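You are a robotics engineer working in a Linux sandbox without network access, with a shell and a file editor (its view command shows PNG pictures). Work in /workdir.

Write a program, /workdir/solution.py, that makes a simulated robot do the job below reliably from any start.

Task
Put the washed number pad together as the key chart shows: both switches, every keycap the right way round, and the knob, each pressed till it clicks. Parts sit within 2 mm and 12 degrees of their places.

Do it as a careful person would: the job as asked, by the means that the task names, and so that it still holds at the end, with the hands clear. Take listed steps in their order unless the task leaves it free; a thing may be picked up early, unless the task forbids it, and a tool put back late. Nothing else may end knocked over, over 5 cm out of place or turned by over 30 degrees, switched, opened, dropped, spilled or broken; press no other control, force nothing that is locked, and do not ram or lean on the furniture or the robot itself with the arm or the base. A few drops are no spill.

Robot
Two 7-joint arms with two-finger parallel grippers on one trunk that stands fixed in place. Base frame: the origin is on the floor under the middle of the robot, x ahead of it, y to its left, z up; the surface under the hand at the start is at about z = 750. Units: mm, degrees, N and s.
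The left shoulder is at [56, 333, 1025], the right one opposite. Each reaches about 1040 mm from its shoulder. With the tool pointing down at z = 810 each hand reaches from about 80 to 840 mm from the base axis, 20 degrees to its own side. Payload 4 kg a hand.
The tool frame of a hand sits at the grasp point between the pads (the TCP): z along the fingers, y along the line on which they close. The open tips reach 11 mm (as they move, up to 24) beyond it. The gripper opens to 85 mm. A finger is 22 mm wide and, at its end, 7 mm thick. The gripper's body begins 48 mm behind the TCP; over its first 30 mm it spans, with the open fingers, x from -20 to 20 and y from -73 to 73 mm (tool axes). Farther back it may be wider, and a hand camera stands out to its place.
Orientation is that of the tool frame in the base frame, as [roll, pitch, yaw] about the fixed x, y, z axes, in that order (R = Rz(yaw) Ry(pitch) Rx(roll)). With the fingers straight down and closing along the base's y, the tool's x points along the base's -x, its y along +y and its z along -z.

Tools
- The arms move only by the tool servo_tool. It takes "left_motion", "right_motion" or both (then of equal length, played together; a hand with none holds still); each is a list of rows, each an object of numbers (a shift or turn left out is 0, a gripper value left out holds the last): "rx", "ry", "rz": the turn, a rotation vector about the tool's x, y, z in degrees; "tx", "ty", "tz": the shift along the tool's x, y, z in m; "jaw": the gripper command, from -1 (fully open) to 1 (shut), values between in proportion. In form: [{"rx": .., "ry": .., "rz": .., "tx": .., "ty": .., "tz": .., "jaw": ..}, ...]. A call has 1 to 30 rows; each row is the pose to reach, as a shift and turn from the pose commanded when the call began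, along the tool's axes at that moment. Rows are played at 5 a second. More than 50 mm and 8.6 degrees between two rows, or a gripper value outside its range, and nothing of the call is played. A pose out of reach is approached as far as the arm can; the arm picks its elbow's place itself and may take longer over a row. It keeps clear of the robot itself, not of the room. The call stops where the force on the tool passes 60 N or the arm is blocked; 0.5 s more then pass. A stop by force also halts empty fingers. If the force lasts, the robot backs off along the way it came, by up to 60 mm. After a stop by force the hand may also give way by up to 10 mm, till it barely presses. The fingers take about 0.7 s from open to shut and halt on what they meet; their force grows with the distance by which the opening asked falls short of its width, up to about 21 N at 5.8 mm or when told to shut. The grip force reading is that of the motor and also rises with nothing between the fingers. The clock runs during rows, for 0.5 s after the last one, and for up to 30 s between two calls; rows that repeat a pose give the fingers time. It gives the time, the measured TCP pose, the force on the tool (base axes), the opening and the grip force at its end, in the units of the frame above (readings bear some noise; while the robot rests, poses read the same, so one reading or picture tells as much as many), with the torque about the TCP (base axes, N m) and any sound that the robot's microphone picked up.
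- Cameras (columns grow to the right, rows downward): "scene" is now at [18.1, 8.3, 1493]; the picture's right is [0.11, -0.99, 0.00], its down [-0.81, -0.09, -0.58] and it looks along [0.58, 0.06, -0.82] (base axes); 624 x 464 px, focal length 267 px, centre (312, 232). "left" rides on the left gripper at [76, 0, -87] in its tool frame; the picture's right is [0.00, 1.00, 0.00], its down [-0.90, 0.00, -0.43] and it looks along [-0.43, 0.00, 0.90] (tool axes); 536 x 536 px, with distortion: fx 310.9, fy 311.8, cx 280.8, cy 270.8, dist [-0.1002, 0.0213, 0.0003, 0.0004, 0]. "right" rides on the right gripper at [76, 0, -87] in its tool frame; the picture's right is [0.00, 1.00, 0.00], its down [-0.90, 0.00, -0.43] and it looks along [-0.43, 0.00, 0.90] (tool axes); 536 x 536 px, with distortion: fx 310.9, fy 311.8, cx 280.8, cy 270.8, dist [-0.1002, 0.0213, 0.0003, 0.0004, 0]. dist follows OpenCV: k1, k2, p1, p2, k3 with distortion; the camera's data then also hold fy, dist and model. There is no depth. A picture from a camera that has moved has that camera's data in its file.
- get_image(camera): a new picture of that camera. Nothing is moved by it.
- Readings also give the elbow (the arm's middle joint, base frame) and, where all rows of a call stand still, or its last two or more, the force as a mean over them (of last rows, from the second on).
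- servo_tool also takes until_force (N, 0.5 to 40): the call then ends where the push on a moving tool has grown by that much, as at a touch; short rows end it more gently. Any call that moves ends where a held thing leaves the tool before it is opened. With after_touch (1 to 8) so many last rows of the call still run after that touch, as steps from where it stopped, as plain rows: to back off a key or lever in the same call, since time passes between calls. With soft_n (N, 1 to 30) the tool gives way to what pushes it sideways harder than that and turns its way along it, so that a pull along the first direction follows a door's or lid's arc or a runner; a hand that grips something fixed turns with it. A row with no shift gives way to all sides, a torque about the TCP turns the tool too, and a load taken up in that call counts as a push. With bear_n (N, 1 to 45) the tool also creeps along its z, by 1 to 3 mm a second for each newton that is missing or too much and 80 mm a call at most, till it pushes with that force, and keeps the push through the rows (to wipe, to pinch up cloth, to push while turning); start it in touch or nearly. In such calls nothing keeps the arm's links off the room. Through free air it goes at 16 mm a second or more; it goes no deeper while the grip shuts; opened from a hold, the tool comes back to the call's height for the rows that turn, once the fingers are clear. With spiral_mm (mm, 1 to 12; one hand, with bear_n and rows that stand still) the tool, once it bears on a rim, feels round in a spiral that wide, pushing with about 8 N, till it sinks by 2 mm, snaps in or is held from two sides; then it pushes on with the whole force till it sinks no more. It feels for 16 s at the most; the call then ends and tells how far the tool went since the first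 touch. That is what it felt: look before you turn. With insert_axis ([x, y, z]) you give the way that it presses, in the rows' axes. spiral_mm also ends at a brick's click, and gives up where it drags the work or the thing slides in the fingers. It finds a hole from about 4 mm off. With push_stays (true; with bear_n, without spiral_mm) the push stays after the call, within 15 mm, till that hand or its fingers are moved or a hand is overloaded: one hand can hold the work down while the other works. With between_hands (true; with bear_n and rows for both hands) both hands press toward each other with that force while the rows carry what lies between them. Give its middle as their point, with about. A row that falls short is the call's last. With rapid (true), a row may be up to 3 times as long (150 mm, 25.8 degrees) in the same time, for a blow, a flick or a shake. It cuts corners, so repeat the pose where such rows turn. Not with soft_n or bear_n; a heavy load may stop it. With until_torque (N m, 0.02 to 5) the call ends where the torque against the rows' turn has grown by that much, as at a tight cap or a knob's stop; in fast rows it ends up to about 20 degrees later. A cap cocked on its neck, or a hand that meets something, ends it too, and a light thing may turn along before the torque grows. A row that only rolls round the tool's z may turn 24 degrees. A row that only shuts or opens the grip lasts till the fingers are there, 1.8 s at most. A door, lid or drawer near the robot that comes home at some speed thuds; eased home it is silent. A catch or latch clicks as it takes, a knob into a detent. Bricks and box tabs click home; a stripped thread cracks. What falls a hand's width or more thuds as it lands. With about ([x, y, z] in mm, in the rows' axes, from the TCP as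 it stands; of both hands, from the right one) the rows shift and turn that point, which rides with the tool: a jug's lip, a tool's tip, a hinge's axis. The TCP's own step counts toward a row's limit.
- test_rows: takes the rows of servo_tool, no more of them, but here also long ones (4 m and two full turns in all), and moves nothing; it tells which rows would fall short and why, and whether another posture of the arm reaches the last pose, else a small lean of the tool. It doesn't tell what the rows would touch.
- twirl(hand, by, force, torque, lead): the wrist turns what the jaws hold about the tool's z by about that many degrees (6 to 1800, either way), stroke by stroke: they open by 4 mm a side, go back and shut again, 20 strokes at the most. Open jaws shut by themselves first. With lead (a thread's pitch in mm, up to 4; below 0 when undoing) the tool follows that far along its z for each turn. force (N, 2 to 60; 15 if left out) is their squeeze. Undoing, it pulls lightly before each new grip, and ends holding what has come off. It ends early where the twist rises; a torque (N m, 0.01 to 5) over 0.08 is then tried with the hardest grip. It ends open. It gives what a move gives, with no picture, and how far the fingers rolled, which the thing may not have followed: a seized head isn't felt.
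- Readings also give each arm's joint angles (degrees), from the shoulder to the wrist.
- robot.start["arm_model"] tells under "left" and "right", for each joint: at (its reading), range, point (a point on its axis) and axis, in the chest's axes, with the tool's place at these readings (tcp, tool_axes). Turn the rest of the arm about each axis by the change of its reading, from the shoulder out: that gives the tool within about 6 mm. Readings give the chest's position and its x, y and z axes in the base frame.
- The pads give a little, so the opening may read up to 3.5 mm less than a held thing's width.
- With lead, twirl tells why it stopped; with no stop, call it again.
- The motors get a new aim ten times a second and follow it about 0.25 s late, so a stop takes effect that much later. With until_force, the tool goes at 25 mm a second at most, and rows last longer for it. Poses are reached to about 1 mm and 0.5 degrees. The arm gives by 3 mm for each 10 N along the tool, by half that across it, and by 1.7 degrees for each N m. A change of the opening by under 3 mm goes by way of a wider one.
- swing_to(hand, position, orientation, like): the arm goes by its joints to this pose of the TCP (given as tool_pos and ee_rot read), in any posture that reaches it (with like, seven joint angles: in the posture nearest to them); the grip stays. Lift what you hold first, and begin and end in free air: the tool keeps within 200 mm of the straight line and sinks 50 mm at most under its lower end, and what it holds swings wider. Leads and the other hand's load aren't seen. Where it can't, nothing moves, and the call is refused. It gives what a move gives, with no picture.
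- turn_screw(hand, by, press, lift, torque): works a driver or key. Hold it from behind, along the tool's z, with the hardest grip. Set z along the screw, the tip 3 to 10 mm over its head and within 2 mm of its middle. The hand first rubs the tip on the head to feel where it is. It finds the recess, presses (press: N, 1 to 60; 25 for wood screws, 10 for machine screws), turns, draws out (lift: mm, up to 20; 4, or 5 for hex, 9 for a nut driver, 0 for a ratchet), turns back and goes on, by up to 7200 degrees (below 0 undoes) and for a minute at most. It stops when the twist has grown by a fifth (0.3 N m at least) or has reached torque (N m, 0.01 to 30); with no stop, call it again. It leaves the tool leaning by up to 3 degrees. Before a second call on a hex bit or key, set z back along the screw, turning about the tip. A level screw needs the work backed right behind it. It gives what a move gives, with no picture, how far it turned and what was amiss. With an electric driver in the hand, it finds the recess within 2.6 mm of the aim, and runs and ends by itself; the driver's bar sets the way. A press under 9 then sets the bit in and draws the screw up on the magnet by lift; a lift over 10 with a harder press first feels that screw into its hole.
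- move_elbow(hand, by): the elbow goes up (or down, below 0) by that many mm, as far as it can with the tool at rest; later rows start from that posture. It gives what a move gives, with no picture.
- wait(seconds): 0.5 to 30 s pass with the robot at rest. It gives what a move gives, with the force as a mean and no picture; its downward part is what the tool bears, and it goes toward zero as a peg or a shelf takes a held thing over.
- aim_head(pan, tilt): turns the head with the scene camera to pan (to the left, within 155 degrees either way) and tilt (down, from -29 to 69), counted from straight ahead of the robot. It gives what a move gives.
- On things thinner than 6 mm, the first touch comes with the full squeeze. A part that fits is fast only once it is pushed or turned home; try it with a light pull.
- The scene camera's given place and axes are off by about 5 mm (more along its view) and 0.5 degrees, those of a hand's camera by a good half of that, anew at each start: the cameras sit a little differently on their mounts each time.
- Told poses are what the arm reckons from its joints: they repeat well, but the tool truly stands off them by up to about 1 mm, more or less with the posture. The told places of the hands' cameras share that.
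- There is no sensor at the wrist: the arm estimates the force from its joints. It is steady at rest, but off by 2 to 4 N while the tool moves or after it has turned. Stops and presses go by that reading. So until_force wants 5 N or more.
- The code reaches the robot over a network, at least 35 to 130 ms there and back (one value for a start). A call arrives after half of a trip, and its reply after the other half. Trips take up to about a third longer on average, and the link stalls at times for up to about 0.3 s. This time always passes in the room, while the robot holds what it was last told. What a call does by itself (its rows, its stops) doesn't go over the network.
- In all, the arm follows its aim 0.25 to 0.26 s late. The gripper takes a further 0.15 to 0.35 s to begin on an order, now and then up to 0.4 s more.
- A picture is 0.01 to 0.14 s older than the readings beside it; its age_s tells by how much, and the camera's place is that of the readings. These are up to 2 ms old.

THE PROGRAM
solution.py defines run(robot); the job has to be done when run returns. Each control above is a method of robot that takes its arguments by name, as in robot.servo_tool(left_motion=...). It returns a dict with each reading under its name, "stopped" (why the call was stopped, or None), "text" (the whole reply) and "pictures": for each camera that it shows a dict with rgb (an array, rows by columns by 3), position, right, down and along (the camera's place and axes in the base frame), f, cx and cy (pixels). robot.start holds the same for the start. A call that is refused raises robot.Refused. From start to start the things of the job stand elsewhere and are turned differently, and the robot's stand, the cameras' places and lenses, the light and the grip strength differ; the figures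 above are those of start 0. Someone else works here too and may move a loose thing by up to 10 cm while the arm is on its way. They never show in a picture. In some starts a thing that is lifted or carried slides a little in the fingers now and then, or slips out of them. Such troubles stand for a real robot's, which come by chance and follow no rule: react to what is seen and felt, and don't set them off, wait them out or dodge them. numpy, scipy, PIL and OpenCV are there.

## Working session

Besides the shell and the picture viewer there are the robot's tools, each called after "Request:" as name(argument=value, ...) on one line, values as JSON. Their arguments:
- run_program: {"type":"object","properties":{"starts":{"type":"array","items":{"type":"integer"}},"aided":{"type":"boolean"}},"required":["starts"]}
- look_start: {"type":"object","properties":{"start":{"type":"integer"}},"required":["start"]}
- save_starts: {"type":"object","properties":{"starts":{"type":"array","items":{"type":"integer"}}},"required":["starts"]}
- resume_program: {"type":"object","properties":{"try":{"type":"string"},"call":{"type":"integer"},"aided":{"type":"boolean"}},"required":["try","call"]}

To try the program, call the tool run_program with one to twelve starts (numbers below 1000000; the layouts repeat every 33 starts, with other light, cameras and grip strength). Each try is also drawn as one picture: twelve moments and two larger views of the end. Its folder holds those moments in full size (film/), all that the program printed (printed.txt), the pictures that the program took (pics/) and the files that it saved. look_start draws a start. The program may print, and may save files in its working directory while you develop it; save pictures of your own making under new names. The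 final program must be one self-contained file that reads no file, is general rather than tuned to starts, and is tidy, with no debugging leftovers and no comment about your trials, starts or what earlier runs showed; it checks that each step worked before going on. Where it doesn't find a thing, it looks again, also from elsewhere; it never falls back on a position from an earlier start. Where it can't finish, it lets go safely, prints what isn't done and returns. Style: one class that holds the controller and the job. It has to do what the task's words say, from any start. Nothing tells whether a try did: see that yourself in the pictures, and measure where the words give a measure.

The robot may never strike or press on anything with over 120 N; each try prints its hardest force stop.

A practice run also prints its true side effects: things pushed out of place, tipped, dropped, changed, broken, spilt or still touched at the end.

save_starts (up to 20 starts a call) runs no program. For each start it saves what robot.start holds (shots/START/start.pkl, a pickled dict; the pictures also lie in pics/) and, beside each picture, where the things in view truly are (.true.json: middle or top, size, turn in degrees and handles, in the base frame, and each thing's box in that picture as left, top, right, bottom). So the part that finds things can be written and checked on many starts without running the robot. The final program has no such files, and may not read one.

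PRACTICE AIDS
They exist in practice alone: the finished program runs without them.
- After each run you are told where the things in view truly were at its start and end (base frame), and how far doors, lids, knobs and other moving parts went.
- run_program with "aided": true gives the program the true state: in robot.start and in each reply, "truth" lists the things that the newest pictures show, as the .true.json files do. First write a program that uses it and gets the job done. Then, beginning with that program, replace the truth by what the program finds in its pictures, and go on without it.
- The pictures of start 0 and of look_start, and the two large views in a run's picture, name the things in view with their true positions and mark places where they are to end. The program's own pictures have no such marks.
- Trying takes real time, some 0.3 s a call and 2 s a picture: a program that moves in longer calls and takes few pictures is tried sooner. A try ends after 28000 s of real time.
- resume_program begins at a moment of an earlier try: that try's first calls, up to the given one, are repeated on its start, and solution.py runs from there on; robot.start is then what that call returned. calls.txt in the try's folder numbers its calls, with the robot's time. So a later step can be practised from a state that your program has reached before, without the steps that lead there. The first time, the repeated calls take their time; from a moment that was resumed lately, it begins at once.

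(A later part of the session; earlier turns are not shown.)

View /workdir/v/a.png

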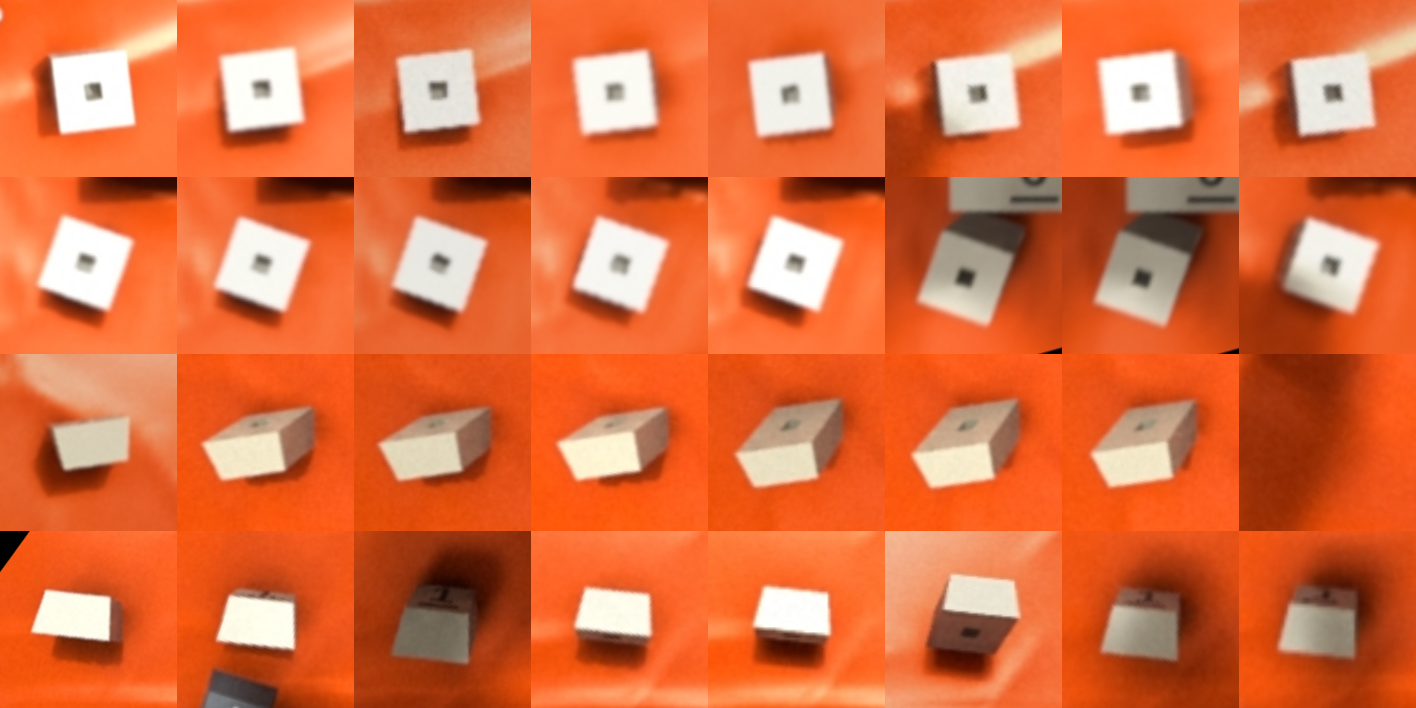

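```bash
cd /workdir; ls; wc -l src/*.py dev/wrap.py; cat build.sh; cat src/p1_geom.py
```

```text
build.sh
dev
pics
runs
shots
solution.py
src
start0
v
  224 src/p1_geom.py
  125 src/p2_fit.py
  227 src/p3_see.py
   62 src/p4_arm.py
  562 src/p5_job.py
   34 dev/wrap.py
 1234 total
#!/bin/bash
cd /workdir; cat src/p[0-9]*.py dev/wrap.py $1 > solution.py; python3 -m pyflakes solution.py 2>/dev/null | grep -v redefinition; python3 -c "import solution"
"""Puts the number pad together: two switches, seventeen keycaps, one knob.

Lengths are in mm, angles in degrees, and poses are 4 x 4 matrices in the base frame.
"""
from functools import lru_cache
from itertools import product
from types import SimpleNamespace

import cv2
import numpy as np
from scipy.ndimage import map_coordinates, maximum_filter1d
from scipy.optimize import minimize
from scipy.spatial.transform import Rotation

TABLE = 750.3           # height of the table
PLATE = 15.8            # height of the pad's plate over the table
PAD_SIZE = (92.0, 136.0)
PITCH = 19.05
CHART_SIZE = (240.0, 260.0)
CHART_SLOPE = 60.0

# The key chart: column and row of each key, counted from the back left.
CHART = {"Num": (0, 0), "/": (1, 0), "*": (2, 0), "-": (3, 0),
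         "7": (0, 1), "8": (1, 1), "9": (2, 1), "+": (3, 1.5),
         "4": (0, 2), "5": (1, 2), "6": (2, 2),
         "1": (0, 3), "2": (1, 3), "3": (2, 3), "Enter": (3, 3.5),
         "0": (0.5, 4), ".": (2, 4)}
# Places on the plate, in the pad's frame: x to its right, y to its back.
SITES = {key: ((col - 1.5) * PITCH, 25.4 - row * PITCH) for key, (col, row) in CHART.items()}
SITES["knob"] = (26.5, 52.1)

# The legends as pen strokes: pen width, then the strokes' points in tenths of a mm.
LEGENDS = {
    "0": (1.2, "0,52 -17,43 -22,14 -16,-14 0,-21 15,-13 21,14 17,42 0,52"),
    "1": (1.2, "-19,41 3,51 3,-20|-20,-20 24,-21"),
    "2": (1.2, "-21,38 -10,50 10,50 20,39 16,22 -14,-4 -23,-19 23,-20"),
    "3": (1.2, "-22,40 -9,51 11,49 20,37 8,18 -5,16|4,18 18,4 21,-7 10,-18 -11,-19 -24,-8"),
    "4": (1.2, "13,-22 14,52 4,49 -29,-3 27,-3"),
    "5": (1.2, "19,52 -18,52 -20,18 2,24 17,19 23,0 14,-16 -6,-20 -22,-9"),
    "6": (1.2, "18,43 9,50 -5,51 -19,41 -23,15 -17,-12 -6,-20 9,-19 19,-9 20,12 9,21 -4,20 -20,14"),
    "7": (1.2, "-24,51 23,50 -1,9 -9,-21"),
    "8": (1.2, "-6,17 -19,29 -18,45 0,52 18,45 19,30 7,17 -8,18 -22,3 -19,-15 0,-22 19,-15 22,3 7,18"),
    "9": (1.2, "-19,-12 -10,-19 5,-19 17,-9 21,15 16,42 6,50 -10,50 -21,40 -21,19 -10,10 3,11 19,18"),
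    ".": (1.4, "0,3 -5,1 -7,-4 -5,-10 0,-12 5,-10 7,-4 5,1 0,3 0,-4"),
    "/": (1.4, "7,53 -7,-22"),
    "-": (1.4, "-23,17 23,17|-23,12 23,12"),
    "+": (1.6, "-30,21 30,21|0,51 0,-9"),
    "*": (1.3, "0,51 0,30|-17,38 0,31 17,38|-12,17 0,33 12,17"),
    "Num": (0.7, "-57,-4 -56,32 -31,-5 -30,30|-16,22 -16,-2 4,-2 3,22|19,-4 18,20 54,20 54,-4|36,18 36,-4"),
    "Enter": (0.8, "-36,25 -57,26 -56,-2 -37,-3|-55,11 -40,11|-23,-4 -24,17 -6,17 -6,-3|7,25 9,-5"
                   "|35,-4 24,-1 20,16 34,18 37,9 22,5|50,-3 48,17 57,17"),
}


# ---------------------------------------------------------------- poses

def pose(shift=(0, 0, 0), turn=(0, 0, 0)):
    """A pose from a shift and a rotation vector."""
    m = np.eye(4)
    m[:3, :3] = cv2.Rodrigues(np.radians(np.asarray(turn, float)))[0]
    m[:3, 3] = shift
    return m


def flat(x, y, z, yaw=0.0):
    return pose((x, y, z), (0, 0, yaw))


def inv(m):
    out = np.eye(4)
    out[:3, :3] = m[:3, :3].T
    out[:3, 3] = -m[:3, :3].T @ m[:3, 3]
    return out


def apply(m, points):
    return np.asarray(points, float) @ m[:3, :3].T + m[:3, 3]


def turn_of(m):
    return Rotation.from_matrix(m[:3, :3]).as_rotvec(degrees=True)


def yaw_of(m):
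    return float(np.degrees(np.arctan2(m[1, 0] - m[0, 1], m[0, 0] + m[1, 1])))


def lean_of(m):
    return float(np.degrees(np.arccos(np.clip(m[2, 2], -1, 1))))


def wrap(angle, period=360.0):
    return (angle + period / 2) % period - period / 2


def raised(m, dz):
    return pose((0, 0, dz)) @ m


def apart(a, b):
    """Level distance between two poses."""
    return float(np.hypot(*(a[:2, 3] - b[:2, 3])))


def alike(a, b, distance, angle):
    return np.linalg.norm((a - b)[:3, 3]) < distance and np.linalg.norm(turn_of(inv(a) @ b)) < angle


DOWN = np.diag([-1.0, 1.0, -1.0, 1.0])     # fingers down, hand camera toward -x


def hand_pose(x, y, z, yaw=0.0, tilt=0.0):
    """Fingers down; yaw is the way the hand camera faces, and tilt leans the fingers that way."""
    return flat(x, y, z, yaw) @ DOWN @ pose(turn=(0, -tilt, 0))


# ---------------------------------------------------------------- shapes
# A solid is a list of faces, (corners, shade), in the order of painting. Faces of one shade
# have one colour, which is taken from the picture. A model is a list of solids.

def rect(w, d, z, x=0.0, y=0.0):
    return np.array([[x - w / 2, y - d / 2, z], [x + w / 2, y - d / 2, z],
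                     [x + w / 2, y + d / 2, z], [x - w / 2, y + d / 2, z]])


def ring(r, z, n=24, x=0.0, y=0.0):
    a = (np.arange(n) + 0.5) * 2 * np.pi / n
    return np.stack([x + r * np.cos(a), y + r * np.sin(a), np.full(n, z)], 1)


def walls(low, high, shade, shades=4):
    n = len(low)
    return [(np.array([low[i], low[(i + 1) % n], high[(i + 1) % n], high[i]]), f"{shade}{i * shades // n}")
            for i in range(n)]


def subdivided(corners, step=12.0):
    """Long edges need points in between, as the lens bends them."""
    return np.vstack([np.linspace(a, b, int(np.linalg.norm(b - a) // step) + 1, endpoint=False)
                      for a, b in zip(corners, np.roll(corners, -1, 0))])


def placed(solid, m):
    return [(apply(m, corners), shade) for corners, shade in solid]


def size_of(kind):
    if kind == "switch":
        return 15.2, 15.2, 15.1
    if kind == "knob":
        return 19.2, 19.2, 15.5
    return 18.1 + PITCH * (kind == "0"), 18.1 + PITCH * (kind in ("+", "Enter")), 10.2


@lru_cache(maxsize=None)
def legend(key, z):
    width, strokes = LEGENDS[key]
    ink = np.zeros((321, 321), np.uint8)
    for stroke in strokes.split("|"):
        points = np.array([p.split(",") for p in stroke.split()], np.int32)
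        cv2.polylines(ink, [points * 2 + 160], False, 1, int(width * 20) - 2)
    outlines, nesting = cv2.findContours(ink, cv2.RETR_CCOMP, cv2.CHAIN_APPROX_NONE)
    faces = [(rect(9.7, 1.15, z, 0, -5.2), "ink")]
    for outline, (_, _, _, parent) in sorted(zip(outlines, nesting[0]), key=lambda o: o[1][3]):
        outline = cv2.approxPolyDP(outline, 1.5, True)
        if cv2.contourArea(outline, True) < 0:
            outline = outline[::-1]
        faces.append((np.c_[(outline[:, 0] - 160) / 20, np.full(len(outline), z)], "ink" if parent < 0 else "top"))
    return faces


@lru_cache(maxsize=None)
def solid_of(kind, sunk=False):
    """A part, with its origin in the middle of its underside."""
    w, d, h = size_of(kind)
    if kind == "knob":
        rim, top = ring(w / 2, h - 0.8), ring(w / 2 - 1, h)
        return walls(ring(w / 2, 0), rim, "side", 6) + walls(rim, top, "rim", 6) + [(top, "top")]
    if kind == "switch":
        roof, slider = rect(11.6, 11.6, 10.3), rect(7.3, 6.1, 11.6)
        faces = [] if sunk else walls(rect(12.5, 12.5, 0), rect(13.6, 13.6, 5), "foot")
        faces += walls(rect(w, d, 5), rect(w, d, 5.8), "housing") + [(rect(w, d, 5.8), "roof")]
        faces += walls(rect(14.5, 14.5, 5.8), roof, "housing") + [(roof, "roof")]
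        faces += walls(rect(7.3, 6.1, 10.3), slider, "stem", 1) + [(slider, "slider")]
        arms = ((4.2, 1.5), (1.5, 4.2))
        for arm in arms:
            faces += walls(rect(*arm, 11.6), rect(*arm, h), "stem", 1)
        return faces + [(rect(*arm, h), "slider") for arm in arms]
    top = rect(w - 2.8, d - 2.8, h)
    return walls(rect(w, d, 0), top, "side") + [(top, "top")] + legend(kind, h)


@lru_cache(maxsize=None)
def case_solid():
    """The pad's case, with its origin in the middle of the plate."""
    w, d = PAD_SIZE[0] - 0.6, PAD_SIZE[1] - 0.8
    edge, top = rect(w, d, -1), rect(w - 2, d - 2, 0)
    faces = walls(rect(w, d, -PLATE), edge, "case", 2) + walls(edge, top, "bevel", 1) + [(top, "plate")]
    faces = [(subdivided(corners), shade) for corners, shade in faces]
    faces += [(rect(13.9, 13.9, 0, *SITES[key]), "hole") for key in CHART]
    faces += [(ring(1.2, 0, 12, x, 44), "lamp") for x in (-36, -29, -22)]
    return faces + [(rect(43, 10, 0, -18, 54.5), "skip")]


@lru_cache(maxsize=None)
def shaft_solid():
    nut, tip = ring(5.5, 1, 6), ring(2.95, 10, 16)
    faces = walls(ring(5.5, 0, 6), nut, "nut", 1) + [(nut, "nut")] + walls(ring(2.95, 1, 16), tip, "shaft", 2)
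    return placed(faces + [(tip, "shaft")], flat(*SITES["knob"], 0))


@lru_cache(maxsize=None)
def chart_solid():
    """The key chart on its stand, with its origin in the middle of its lower edge."""
    w, h = CHART_SIZE
    faces = [(rect(w, h, 0, 0, h / 2), "paper"), (rect(141, 217, 0, -36, 120), "panel"),
             (rect(87, 118, 0, -51, 84), "digits"), (ring(15, 0, 12, 4, 200), "paper")]
    return placed(faces, pose(turn=(CHART_SLOPE, 0, 0)))


def tip_of(opening):
    """How far the fingertips reach beyond the TCP."""
    return np.sqrt(57.15 ** 2 - (opening / 2 - 5.8) ** 2) - 32.75
```

```bash
cd /workdir; cat src/p2_fit.py src/p3_see.py
```

```text
# ---------------------------------------------------------------- fitting models to pictures

def lens_of(picture):
    return (picture["f"], picture.get("fy", picture["f"]), picture["cx"], picture["cy"],
            *picture.get("dist", np.zeros(5))[:4], *picture["rgb"].shape[:2])


def camera_of(picture):
    m = np.eye(4)
    u, _, v = np.linalg.svd(np.array([picture["right"], picture["down"], picture["along"]]).T)
    m[:3, :3], m[:3, 3] = u @ v, picture["position"]
    return m


def pixels(lens, points):
    """Where points, given in the camera's frame, show in its picture."""
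    fx, fy, cx, cy, k1, k2, p1, p2 = lens[:8]
    depth = np.maximum(points[..., 2], 1.0)
    x, y = np.clip(points[..., 0] / depth, -3, 3), np.clip(points[..., 1] / depth, -3, 3)
    r = x * x + y * y
    k = 1 + k1 * r + k2 * r * r
    return np.stack([(x * k + 2 * p1 * x * y + p2 * (r + 2 * x * x)) * fx + cx,
                     (y * k + 2 * p2 * x * y + p1 * (r + 2 * y * y)) * fy + cy], -1)


@lru_cache(maxsize=None)
def rays(lens):
    fx, fy, cx, cy, *dist, rows, cols = lens
    grid = np.dstack(np.meshgrid(np.arange(cols), np.arange(rows))).astype(float).reshape(-1, 1, 2)
    matrix = np.array([[fx, 0, cx], [0, fy, cy], [0, 0, 1]])
    plane = cv2.undistortPointsIter(grid, matrix, np.array(dist), None, None, (3, 20, 1e-9))
    return np.dstack([plane.reshape(rows, cols, 2), np.ones((rows, cols))]).astype(np.float32)


def sample(view, points, image=None):
    """The picture's values at a grid of points in the base frame."""
    at = pixels(view.lens, apply(inv(view.camera), points)).astype(np.float32)
    return cv2.remap(view.rgb if image is None else image, at[..., 0], at[..., 1], cv2.INTER_LINEAR)


def render(lens, model, seen, tile, fine):
    """Paints a model at the pose `seen` in the camera's frame.

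    Gives the window of the picture, each shade's share of its pixels, and the shades' names.
    """
    eye = inv(seen)[:2, 3]
    order = model[:1] + sorted(model[1:], key=lambda s: -np.hypot(*(s[-1][0].mean(0)[:2] - eye)))
    faces = [face for solid in order for face in solid]
    at = pixels(lens, apply(seen, np.vstack([corners for corners, _ in faces])))
    full = np.array(lens[:7:-1])
    low, high = np.clip(at.min(0) - 5, 0, full - 1).astype(int), np.clip(at.max(0) + 6, 0, full).astype(int)
    w, h = np.clip(-((low - high) // tile), 1, full // tile) * tile
    low = np.clip((low + high - (w, h)) // 2, 0, full - (w, h))
    at = np.round(((at - low + 0.5) * fine - 0.5) * 16).astype(np.int32)
    canvas, shades, first = np.zeros((h * fine, w * fine), np.uint8), {"ground": 0, "skip": 1}, 0
    for corners, shade in faces:
        outline = at[first:first + len(corners)]
        first += len(corners)
        if cv2.contourArea(outline, True) < 0:
            cv2.fillPoly(canvas, [outline], shades.setdefault(shade, len(shades)), cv2.LINE_8, 4)
    n = len(shades)
    bins = np.arange(h * w, dtype=np.int32).reshape(h, 1, w, 1) * n + canvas.reshape(h, fine, w, fine)
    share = np.bincount(bins.ravel(), minlength=h * w * n).reshape(h, w, n).astype(np.float32) / fine ** 2
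    return np.s_[low[1]:low[1] + h, low[0]:low[0] + w], share, list(shades)


def tiled(image, tile):
    h, w = image.shape[:2]
    return image.reshape(h // tile, tile, w // tile, tile, -1).swapaxes(1, 2).reshape(h * w // tile ** 2, tile ** 2, -1)


def coloured(share, colours, tile):
    h, w = share.shape[:2]
    return (tiled(share, tile) @ colours).reshape(h // tile, w // tile, tile, tile, 3).swapaxes(1, 2).reshape(h, w, 3)


def colours_of(share, image, weight, tile):
    """The colour of each shade, overall and tile by tile, so that shadows do no harm."""
    a = tiled(share, tile)
    weighted = (a * tiled(weight, tile)).swapaxes(1, 2)
    normal, moment, eye = weighted @ a, weighted @ tiled(image, tile), np.eye(a.shape[2])
    overall = np.linalg.solve(normal.sum(0) + 0.1 * eye, moment.sum(0) + 0.1 * image.mean((0, 1)))
    return overall, np.linalg.solve(normal + 0.5 * eye, moment + 0.5 * overall).astype(np.float32)


def fit(view, model, guess, slack, blurs=(2, 1.5, 1, 0, 0, 0), tile=16, fine=6, level=8.0):
    """Moves a model till it looks like the picture.

    slack: how far the guess may be off, along and about its own axes. level: the height in the
    model at which most of its edges are. Gives the pose, the shades' colours, the share of the
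    model that is in view, and the misfit: the share of the picture's edges left unexplained.
    """
    step, prior = np.zeros(6), 1 / np.square(np.maximum(slack, 1e-3))
    for blur in blurs:
        seen = inv(view.camera) @ guess @ pose(step[:3], step[3:])
        window, share, shades = render(view.lens, model, seen, tile, fine)
        image = cv2.GaussianBlur(view.rgb[window], (0, 0), blur) if blur else view.rgb[window]
        share = cv2.GaussianBlur(share, (0, 0), np.hypot(blur, 0.8))
        free = view.free[window] * np.clip(1 - 10 * share[..., 1], 0, 1)
        error = image - coloured(share, colours_of(share, image, free, tile)[1], tile)
        weight = free / (1 + cv2.GaussianBlur((error ** 2).mean(2) * free, (0, 0), 1.5) / 18 ** 2)
        overall, colours = colours_of(share, image, weight, tile)
        error = image - coloured(share, colours, tile)
        ray, eye = rays(view.lens)[window], inv(seen)[:3, 3]
        way = ray @ seen[:3, :3]
        middle = apply(seen, (0, 0, level))[2]
        depth = np.clip((level - eye[2]) / np.minimum(way[..., 2:], -0.01), middle - 60, middle + 60)
        if seen[2, 2] > -0.4:
            depth[:] = middle
        point, slope = eye + way * depth, 0
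        for axis in (0, 1):
            flow = (seen[axis, :3] - ray[..., axis:axis + 1] * seen[2, :3]) * view.lens[axis] / np.maximum(depth, 20)
            flow = np.dstack([flow, np.radians(np.cross(point, flow))]).astype(np.float32)
            slope = slope - coloured(np.gradient(share, axis=1 - axis), colours, tile)[..., None] * flow[:, :, None]
        weighted = (slope * weight[..., None, None]).reshape(-1, 6).T.astype(float) / 30 ** 2
        step += np.linalg.solve(weighted @ slope.reshape(-1, 6) + np.diag(prior), weighted @ error.ravel() - prior * step)
    body = 1 - share[..., 0]
    near = cv2.dilate(body, np.ones((5, 5))) * free
    plain = image - coloured(share[..., :1] * 0 + 1, colours_of(share[..., :1] * 0 + 1, image, near, tile)[1], tile)
    misfit = ((error ** 2).sum(2) * near).sum() / (((plain ** 2).sum(2) * near).sum() + 1e-6) if near.sum() > 20 else 1.0
    return SimpleNamespace(pose=guess @ pose(step[:3], step[3:]), misfit=float(misfit), colours=dict(zip(shades, overall)),
                           shown=float((body * view.free[window]).sum() / (body.sum() + 1e-6)),
                           dbg=(image, image - error, free))



# ---------------------------------------------------------------- finding things in pictures

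NOMINAL_MOUNT = pose((76.5, 0, -87), (0, -25.5, 0)) @ flat(0, 0, 0, 90)
# The outline of an open finger as the hand camera sees it, in the tool's frame.
FINGER_EDGES = np.array([[(-11, 42.86, -24), (-11, 42.86, 5)], [(-6, 42.72, 11), (7, 42.72, 11)],
                         [(9.7, 43.5, 9.25), (9.7, 49, 9.25)], [(11, 49.08, 7), (11, 49.08, 2)],
                         [(-11.2, 46, -25.8), (-11.2, 43.5, -25.8)]])
CLOTH, PAPER, DARK = (230, 85, 35), (150, 140, 130), (50, 50, 55)


def mount_of(pictures):
    """Where a hand camera truly sits on its tool, and how plainly the open fingers showed it."""
    lens = lens_of(pictures[0])
    grey = np.max([cv2.cvtColor(p["rgb"], cv2.COLOR_RGB2GRAY) for p in pictures], 0).astype(np.float32)
    grey = np.minimum(grey / np.median(grey[:300]), 1)
    lines = np.linspace(FINGER_EDGES[:, 0], FINGER_EDGES[:, 1], 10, axis=1)
    lines = np.stack([lines, (lines * (1, -1, 1))[:, ::-1]], 1)

    def dullness(shift, image, blur):
        at = pixels(lens, apply(inv(NOMINAL_MOUNT), lines[:5 if blur < 3 else 3] - shift))
        along = np.gradient(at, axis=2)
        across = along[..., ::-1] * (blur, -blur) / np.linalg.norm(along, axis=3, keepdims=True)
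        inner, outer = (map_coordinates(image, side.reshape(-1, 2).T[::-1], order=1)
                        for side in (at - across, at + across))
        return (inner - outer).mean()

    shift = np.zeros(3)
    for blur in (9, 4, 2, 0.8):
        options = {"initial_simplex": shift + np.eye(4, 3) * blur / 3, "xatol": 0.01}
        found = minimize(dullness, shift, (cv2.GaussianBlur(grey, (0, 0), blur), blur), "Nelder-Mead", options=options)
        shift = found.x
    return pose(shift) @ NOMINAL_MOUNT, -found.fun


def view_of(picture, tool=None, mount=None, opening=0.0):
    """A picture with its camera's true place, and with the hand's own fingers masked."""
    lens, free = lens_of(picture), np.ones(picture["rgb"].shape[:2], np.float32)
    if tool is not None:
        w, tip = opening / 2, tip_of(opening)
        finger = [(x, w + y, tip + z) for x in (-12, 12) for y, z in ((-1, 0), (9, 0), (-1, -60), (48, -42))]
        body = [(x, y, -52) for x in (-20, 20) for y in (0, 75)]
        for points in (finger, body):
            for side in (1, -1):
                at = pixels(lens, apply(inv(mount), np.array(points) * (1, side, 1)))
                cv2.fillConvexPoly(free, cv2.convexHull(np.vstack([at, at + (0, 300)]).astype(np.int32)), 0)
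    camera = camera_of(picture) if tool is None else tool @ mount
    return SimpleNamespace(rgb=picture["rgb"].astype(np.float32), lens=lens, camera=camera, free=free)


def grid(xs, ys, z=0.0):
    x, y = np.meshgrid(xs, ys)
    return np.stack([x, y, np.full(x.shape, z)], -1)


def patch(middle, reach, step):
    steps = np.arange(-round(reach / step), round(reach / step) + 1) * step
    return grid(steps, steps) + middle


def peaks(score, least, size):
    """Rows and columns of the local maxima, the highest first."""
    at = np.argwhere((score > least) & (score >= cv2.dilate(score, np.ones((size, size)))))
    return sorted(map(tuple, at), key=lambda i: -score[i])


def likeliest(view, points, colours, z, yaws):
    """The level poses at which the picture is most like these coloured points."""
    places = grid(np.arange(300, 1000, 10), np.arange(-700, 700, 10), z)
    image = cv2.GaussianBlur(view.rgb, (0, 0), 1.5)
    colours = colours - colours.mean(0)
    scores = []
    for yaw in yaws:
        seen = sample(view, places.reshape(-1, 1, 3) + apply(flat(0, 0, 0, yaw), points), image)
        seen -= seen.mean(1, keepdims=True)
        spread = np.sqrt(((seen ** 2).mean((1, 2)) + 100) * (colours ** 2).mean())
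        scores.append(((seen * colours).mean((1, 2)) / spread).reshape(places.shape[:2]))
    best = np.argmax(scores, 0)
    return [(flat(*places[i], yaws[best[i]]), scores[best[i]][i]) for i in peaks(np.max(scores, 0), 0.5, 15)[:4]]


def find_chart(view):
    points = grid(np.arange(-114, 120, 19), np.arange(18, 260, 19)).reshape(-1, 3)
    x, y = points[:, :2].T
    panel = (abs(x + 36) < 70) & (abs(y - 120) < 108) & ~((abs(x + 51) < 40) & (abs(y - 84) < 59))
    points, colours = apply(pose(turn=(CHART_SLOPE, 0, 0)), points), np.where(panel[:, None], DARK, PAPER)
    before = grid(np.arange(-114, 120, 19), [-15])[0]
    found = likeliest(view, np.vstack([points, before]), np.vstack([colours, [CLOTH] * len(before)]),
                      TABLE, range(-135, -44, 15))
    if found and found[0][1] > 0.65:
        return fit(view, [chart_solid()], found[0][0], (15, 15, 0, 0, 0, 10), (3, 3, 2, 2, 1, 1, 0), 32, 2, 100).pose
    return None


def find_pads(view):
    """Poses where the pad may be, the likeliest first."""
    inside = grid(np.linspace(-36, 36, 5), np.linspace(-58, 58, 7)).reshape(-1, 3)
    around = subdivided(rect(PAD_SIZE[0] + 28, PAD_SIZE[1] + 28, -PLATE / 2), 20)
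    colours = np.array([(85, 80, 90)] * len(inside) + [CLOTH] * len(around))
    found = likeliest(view, np.vstack([inside, around]), colours, TABLE + PLATE, range(-170, 0, 10))
    return [place for place, _ in found]


def oddness(view, points):
    """How much a grid of points 1 mm apart stands out from the cloth, and where that can be told."""
    image = np.clip(sample(view, points), 0, 255).astype(np.uint8)
    shown = sample(view, points, view.free) > 0.99
    red, _, blue = np.moveaxis(image.astype(np.float32), 2, 0)
    cloth = (shown & (red > 50) & (red > np.where(red > 240, 1.2, 1.6) * blue)).astype(np.float32)
    filling = cv2.blur(image * cloth[..., None], (71, 71)) + 1e-3 * np.array(CLOTH)
    filling /= cv2.blur(cloth, (71, 71))[..., None] + 1e-3
    ground = cv2.medianBlur(np.where(cloth[..., None] > 0, image, filling).astype(np.uint8), 51).astype(np.float32)
    darker = 0.8 - red / (ground[..., 0] + 1)
    paler = (blue + 10) / (red + 10) - np.maximum((ground[..., 2] + 10) / (ground[..., 0] + 10), 0.5)
    return np.minimum(np.maximum(darker, 0) + np.maximum(paler, 0), 0.4) * shown, shown


def disc(width):
    return cv2.getStructuringElement(cv2.MORPH_ELLIPSE, (width, width))


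def on_a_line(odd, row, col):
    """Whether what stands out here runs on to both sides, as a cable or an edge does."""
    around = cv2.warpPolar(odd, (36, 72), (int(col), int(row)), 36, cv2.INTER_LINEAR + cv2.WARP_FILL_OUTLIERS)
    ways = 5 * np.flatnonzero(maximum_filter1d(around, 5, 0, mode="wrap")[:, 6:].min(1) > 0.3)
    return len(ways) > 0 and abs(wrap(ways - ways[:, None])).max() > 135


def spots(odd, shown):
    """Rows and columns of the patches that are about as large as a part."""
    filled = cv2.morphologyEx(cv2.GaussianBlur(odd, (0, 0), 1), cv2.MORPH_CLOSE, disc(9))
    thick = cv2.morphologyEx(filled, cv2.MORPH_OPEN, disc(11))
    small = thick - cv2.dilate(cv2.morphologyEx(thick, cv2.MORPH_OPEN, disc(37)), disc(17))
    score = cv2.GaussianBlur(np.maximum(small, 0), (0, 0), 7)
    whole = cv2.erode(shown.astype(np.uint8), disc(31))
    return [i for i in peaks(score, 0.05, 17) if whole[i] and not on_a_line(odd, *i)]


SPOT = np.hypot(*np.mgrid[-14:15, -14:15]) < 14.3     # the middle of a keycap, in half mm
SHADING = np.linalg.qr(np.array([np.prod((np.argwhere(SPOT) - 14.0) ** powers, 1) for powers in
                                 ((0, 0), (1, 0), (0, 1), (2, 0), (1, 1), (0, 2))]).T)[0].astype(np.float32)
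LEGEND_YAWS = range(0, 360, 10)


def centred(rows, noise=0.0):
    """Takes smooth shading out of rows of SPOT's pixels, and scales them to length one."""
    rows = rows - rows @ SHADING @ SHADING.T
    return rows / np.sqrt((rows ** 2).sum(1, keepdims=True) + rows.shape[1] * noise ** 2 + 1e-9)


@lru_cache(maxsize=None)
def legend_prints(key, blur):
    """A legend at every yaw, as it looks through a blur given in tenths of a mm."""
    prints = []
    for yaw in LEGEND_YAWS:
        ink = np.zeros((145, 145), np.float32)
        for corners, shade in placed(legend(key, 0), flat(7.2, 7.2, 0, yaw)):
            cv2.fillPoly(ink, [np.round(corners[:, :2] * 10).astype(np.int32)], float(shade == "ink"))
        prints.append(cv2.GaussianBlur(ink, (0, 0), blur)[2::5, 2::5][SPOT])
    return centred(np.array(prints)) * (-1 if key in "0123456789." else 1)


def read_legend(view, face, keys, reach=8):
    """Tries legends near the origin of the plane `face`: (likeness, key, the cap's pose), best first."""
    image = sample(view, apply(face, patch((0, 0, 0), reach + 7, 0.5)))[..., :2].mean(2)
    windows = np.lib.stride_tricks.sliding_window_view(image, SPOT.shape)[:, :, SPOT]
    rows = centred(windows.reshape(-1, SPOT.sum()), 2.5)
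    blur = max(3, round(np.linalg.norm((view.camera - face)[:3, 3]) / view.lens[0] * 8))
    found = []
    for key in keys:
        likeness = (rows @ legend_prints(key, blur).T).reshape(*windows.shape[:2], -1)
        y, x, turn = np.unravel_index(likeness.argmax(), likeness.shape)
        found.append((float(likeness.max()), key,
                      face @ flat(x / 2 - reach, y / 2 - reach, -size_of(key)[2], LEGEND_YAWS[turn])))
    return sorted(found, key=lambda f: -f[0])


def fit_part(view, kind, guess, slack=(4, 4, 0, 0, 0, 15), blurs=(2, 1.5, 1, 0, 0)):
    part = fit(view, [solid_of(kind)], guess, slack, blurs)
    part.kind = kind
    return part


def nearest_switch(view, guesses, reach):
    """Of these poses, shifted by up to `reach`, the one where a dark housing with a red slider shows best."""
    found = []
    for guess in guesses:
        seen = inv(view.camera) @ guess
        (rows, cols), share, shades = render(view.lens, [solid_of("switch")], seen, 2, 2)
        red = share @ np.float32([{"ground": 200, "slider": 170, "stem": 90}.get(shade, 45) for shade in shades])
        n = round(reach * view.lens[0] / seen[2, 3])
        image = np.pad(view.rgb[..., 0], n, "edge")[rows.start:rows.stop + 2 * n, cols.start:cols.stop + 2 * n]
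        _, likeness, _, at = cv2.minMaxLoc(cv2.matchTemplate(image, red, cv2.TM_CCOEFF_NORMED))
        axes = pixels(view.lens, apply(seen, np.eye(3) * (1, 1, 0) + (0, 0, 8)))
        found.append((likeness, guess @ flat(*np.linalg.solve((axes[:2] - axes[2]).T, np.subtract(at, n)), 0)))
    return max(found, key=lambda f: f[0])[1]


def along_sight(view, point, height):
    """The place on the table under where the line of sight to a point is this high."""
    way = view.camera[:3, 3] - point
    return flat(*(point + way * (TABLE + height - point[2]) / way[2])[:2], TABLE)


def upright_part(view, point):
    """The part that stands upright on the table near this point, or None."""
    caps = []
    for likeness, key, guess in read_legend(view, raised(along_sight(view, point, 6), size_of("1")[2]), CHART, 11)[:6]:
        if likeness > 0.65 and (not caps or likeness > caps[0].likeness - 0.1):
            cap = fit_part(view, key, guess)
            top, ink, cap.likeness = cap.colours["top"], cap.colours["ink"], likeness
            if top[2] > 0.6 * top[0] and abs(top[0] - ink[0]) > 0.2 * top[0]:
                caps.append(cap)
    cap = min(caps, key=lambda c: c.misfit - c.likeness, default=None)
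    if cap and cap.misfit < (0.5 if cap.likeness > 0.85 else 0.3):
        return cap
    blurs = np.array([2, 2, 1.2, 1.2, 0.8]) * view.lens[0] / np.linalg.norm(view.camera[:3, 3] - point)
    knob = fit(view, [solid_of("knob")], along_sight(view, point, 13), (4, 4, 0, 0, 0, 0), blurs, tile=64, fine=3)
    knob = fit_part(view, "knob", knob.pose, (4, 4, 0, 0, 0, 0))
    if knob.misfit < 0.28 and knob.colours["top"][2] > 0.8 * knob.colours["top"][0]:
        return knob
    switch = nearest_switch(view, [flat(*point[:2], TABLE, yaw) for yaw in range(0, 90, 10)], 7)
    switch = min((fit_part(view, "switch", switch @ flat(0, 0, 0, yaw), blurs=(1, 1, 0, 0)) for yaw in (0, 90)),
                 key=lambda s: s.misfit)
    red = {shade: colour[0] - colour[2] for shade, colour in switch.colours.items()}
    return switch if switch.misfit < 0.5 and red["roof"] < min(red["ground"], red["slider"]) - 25 else None
```

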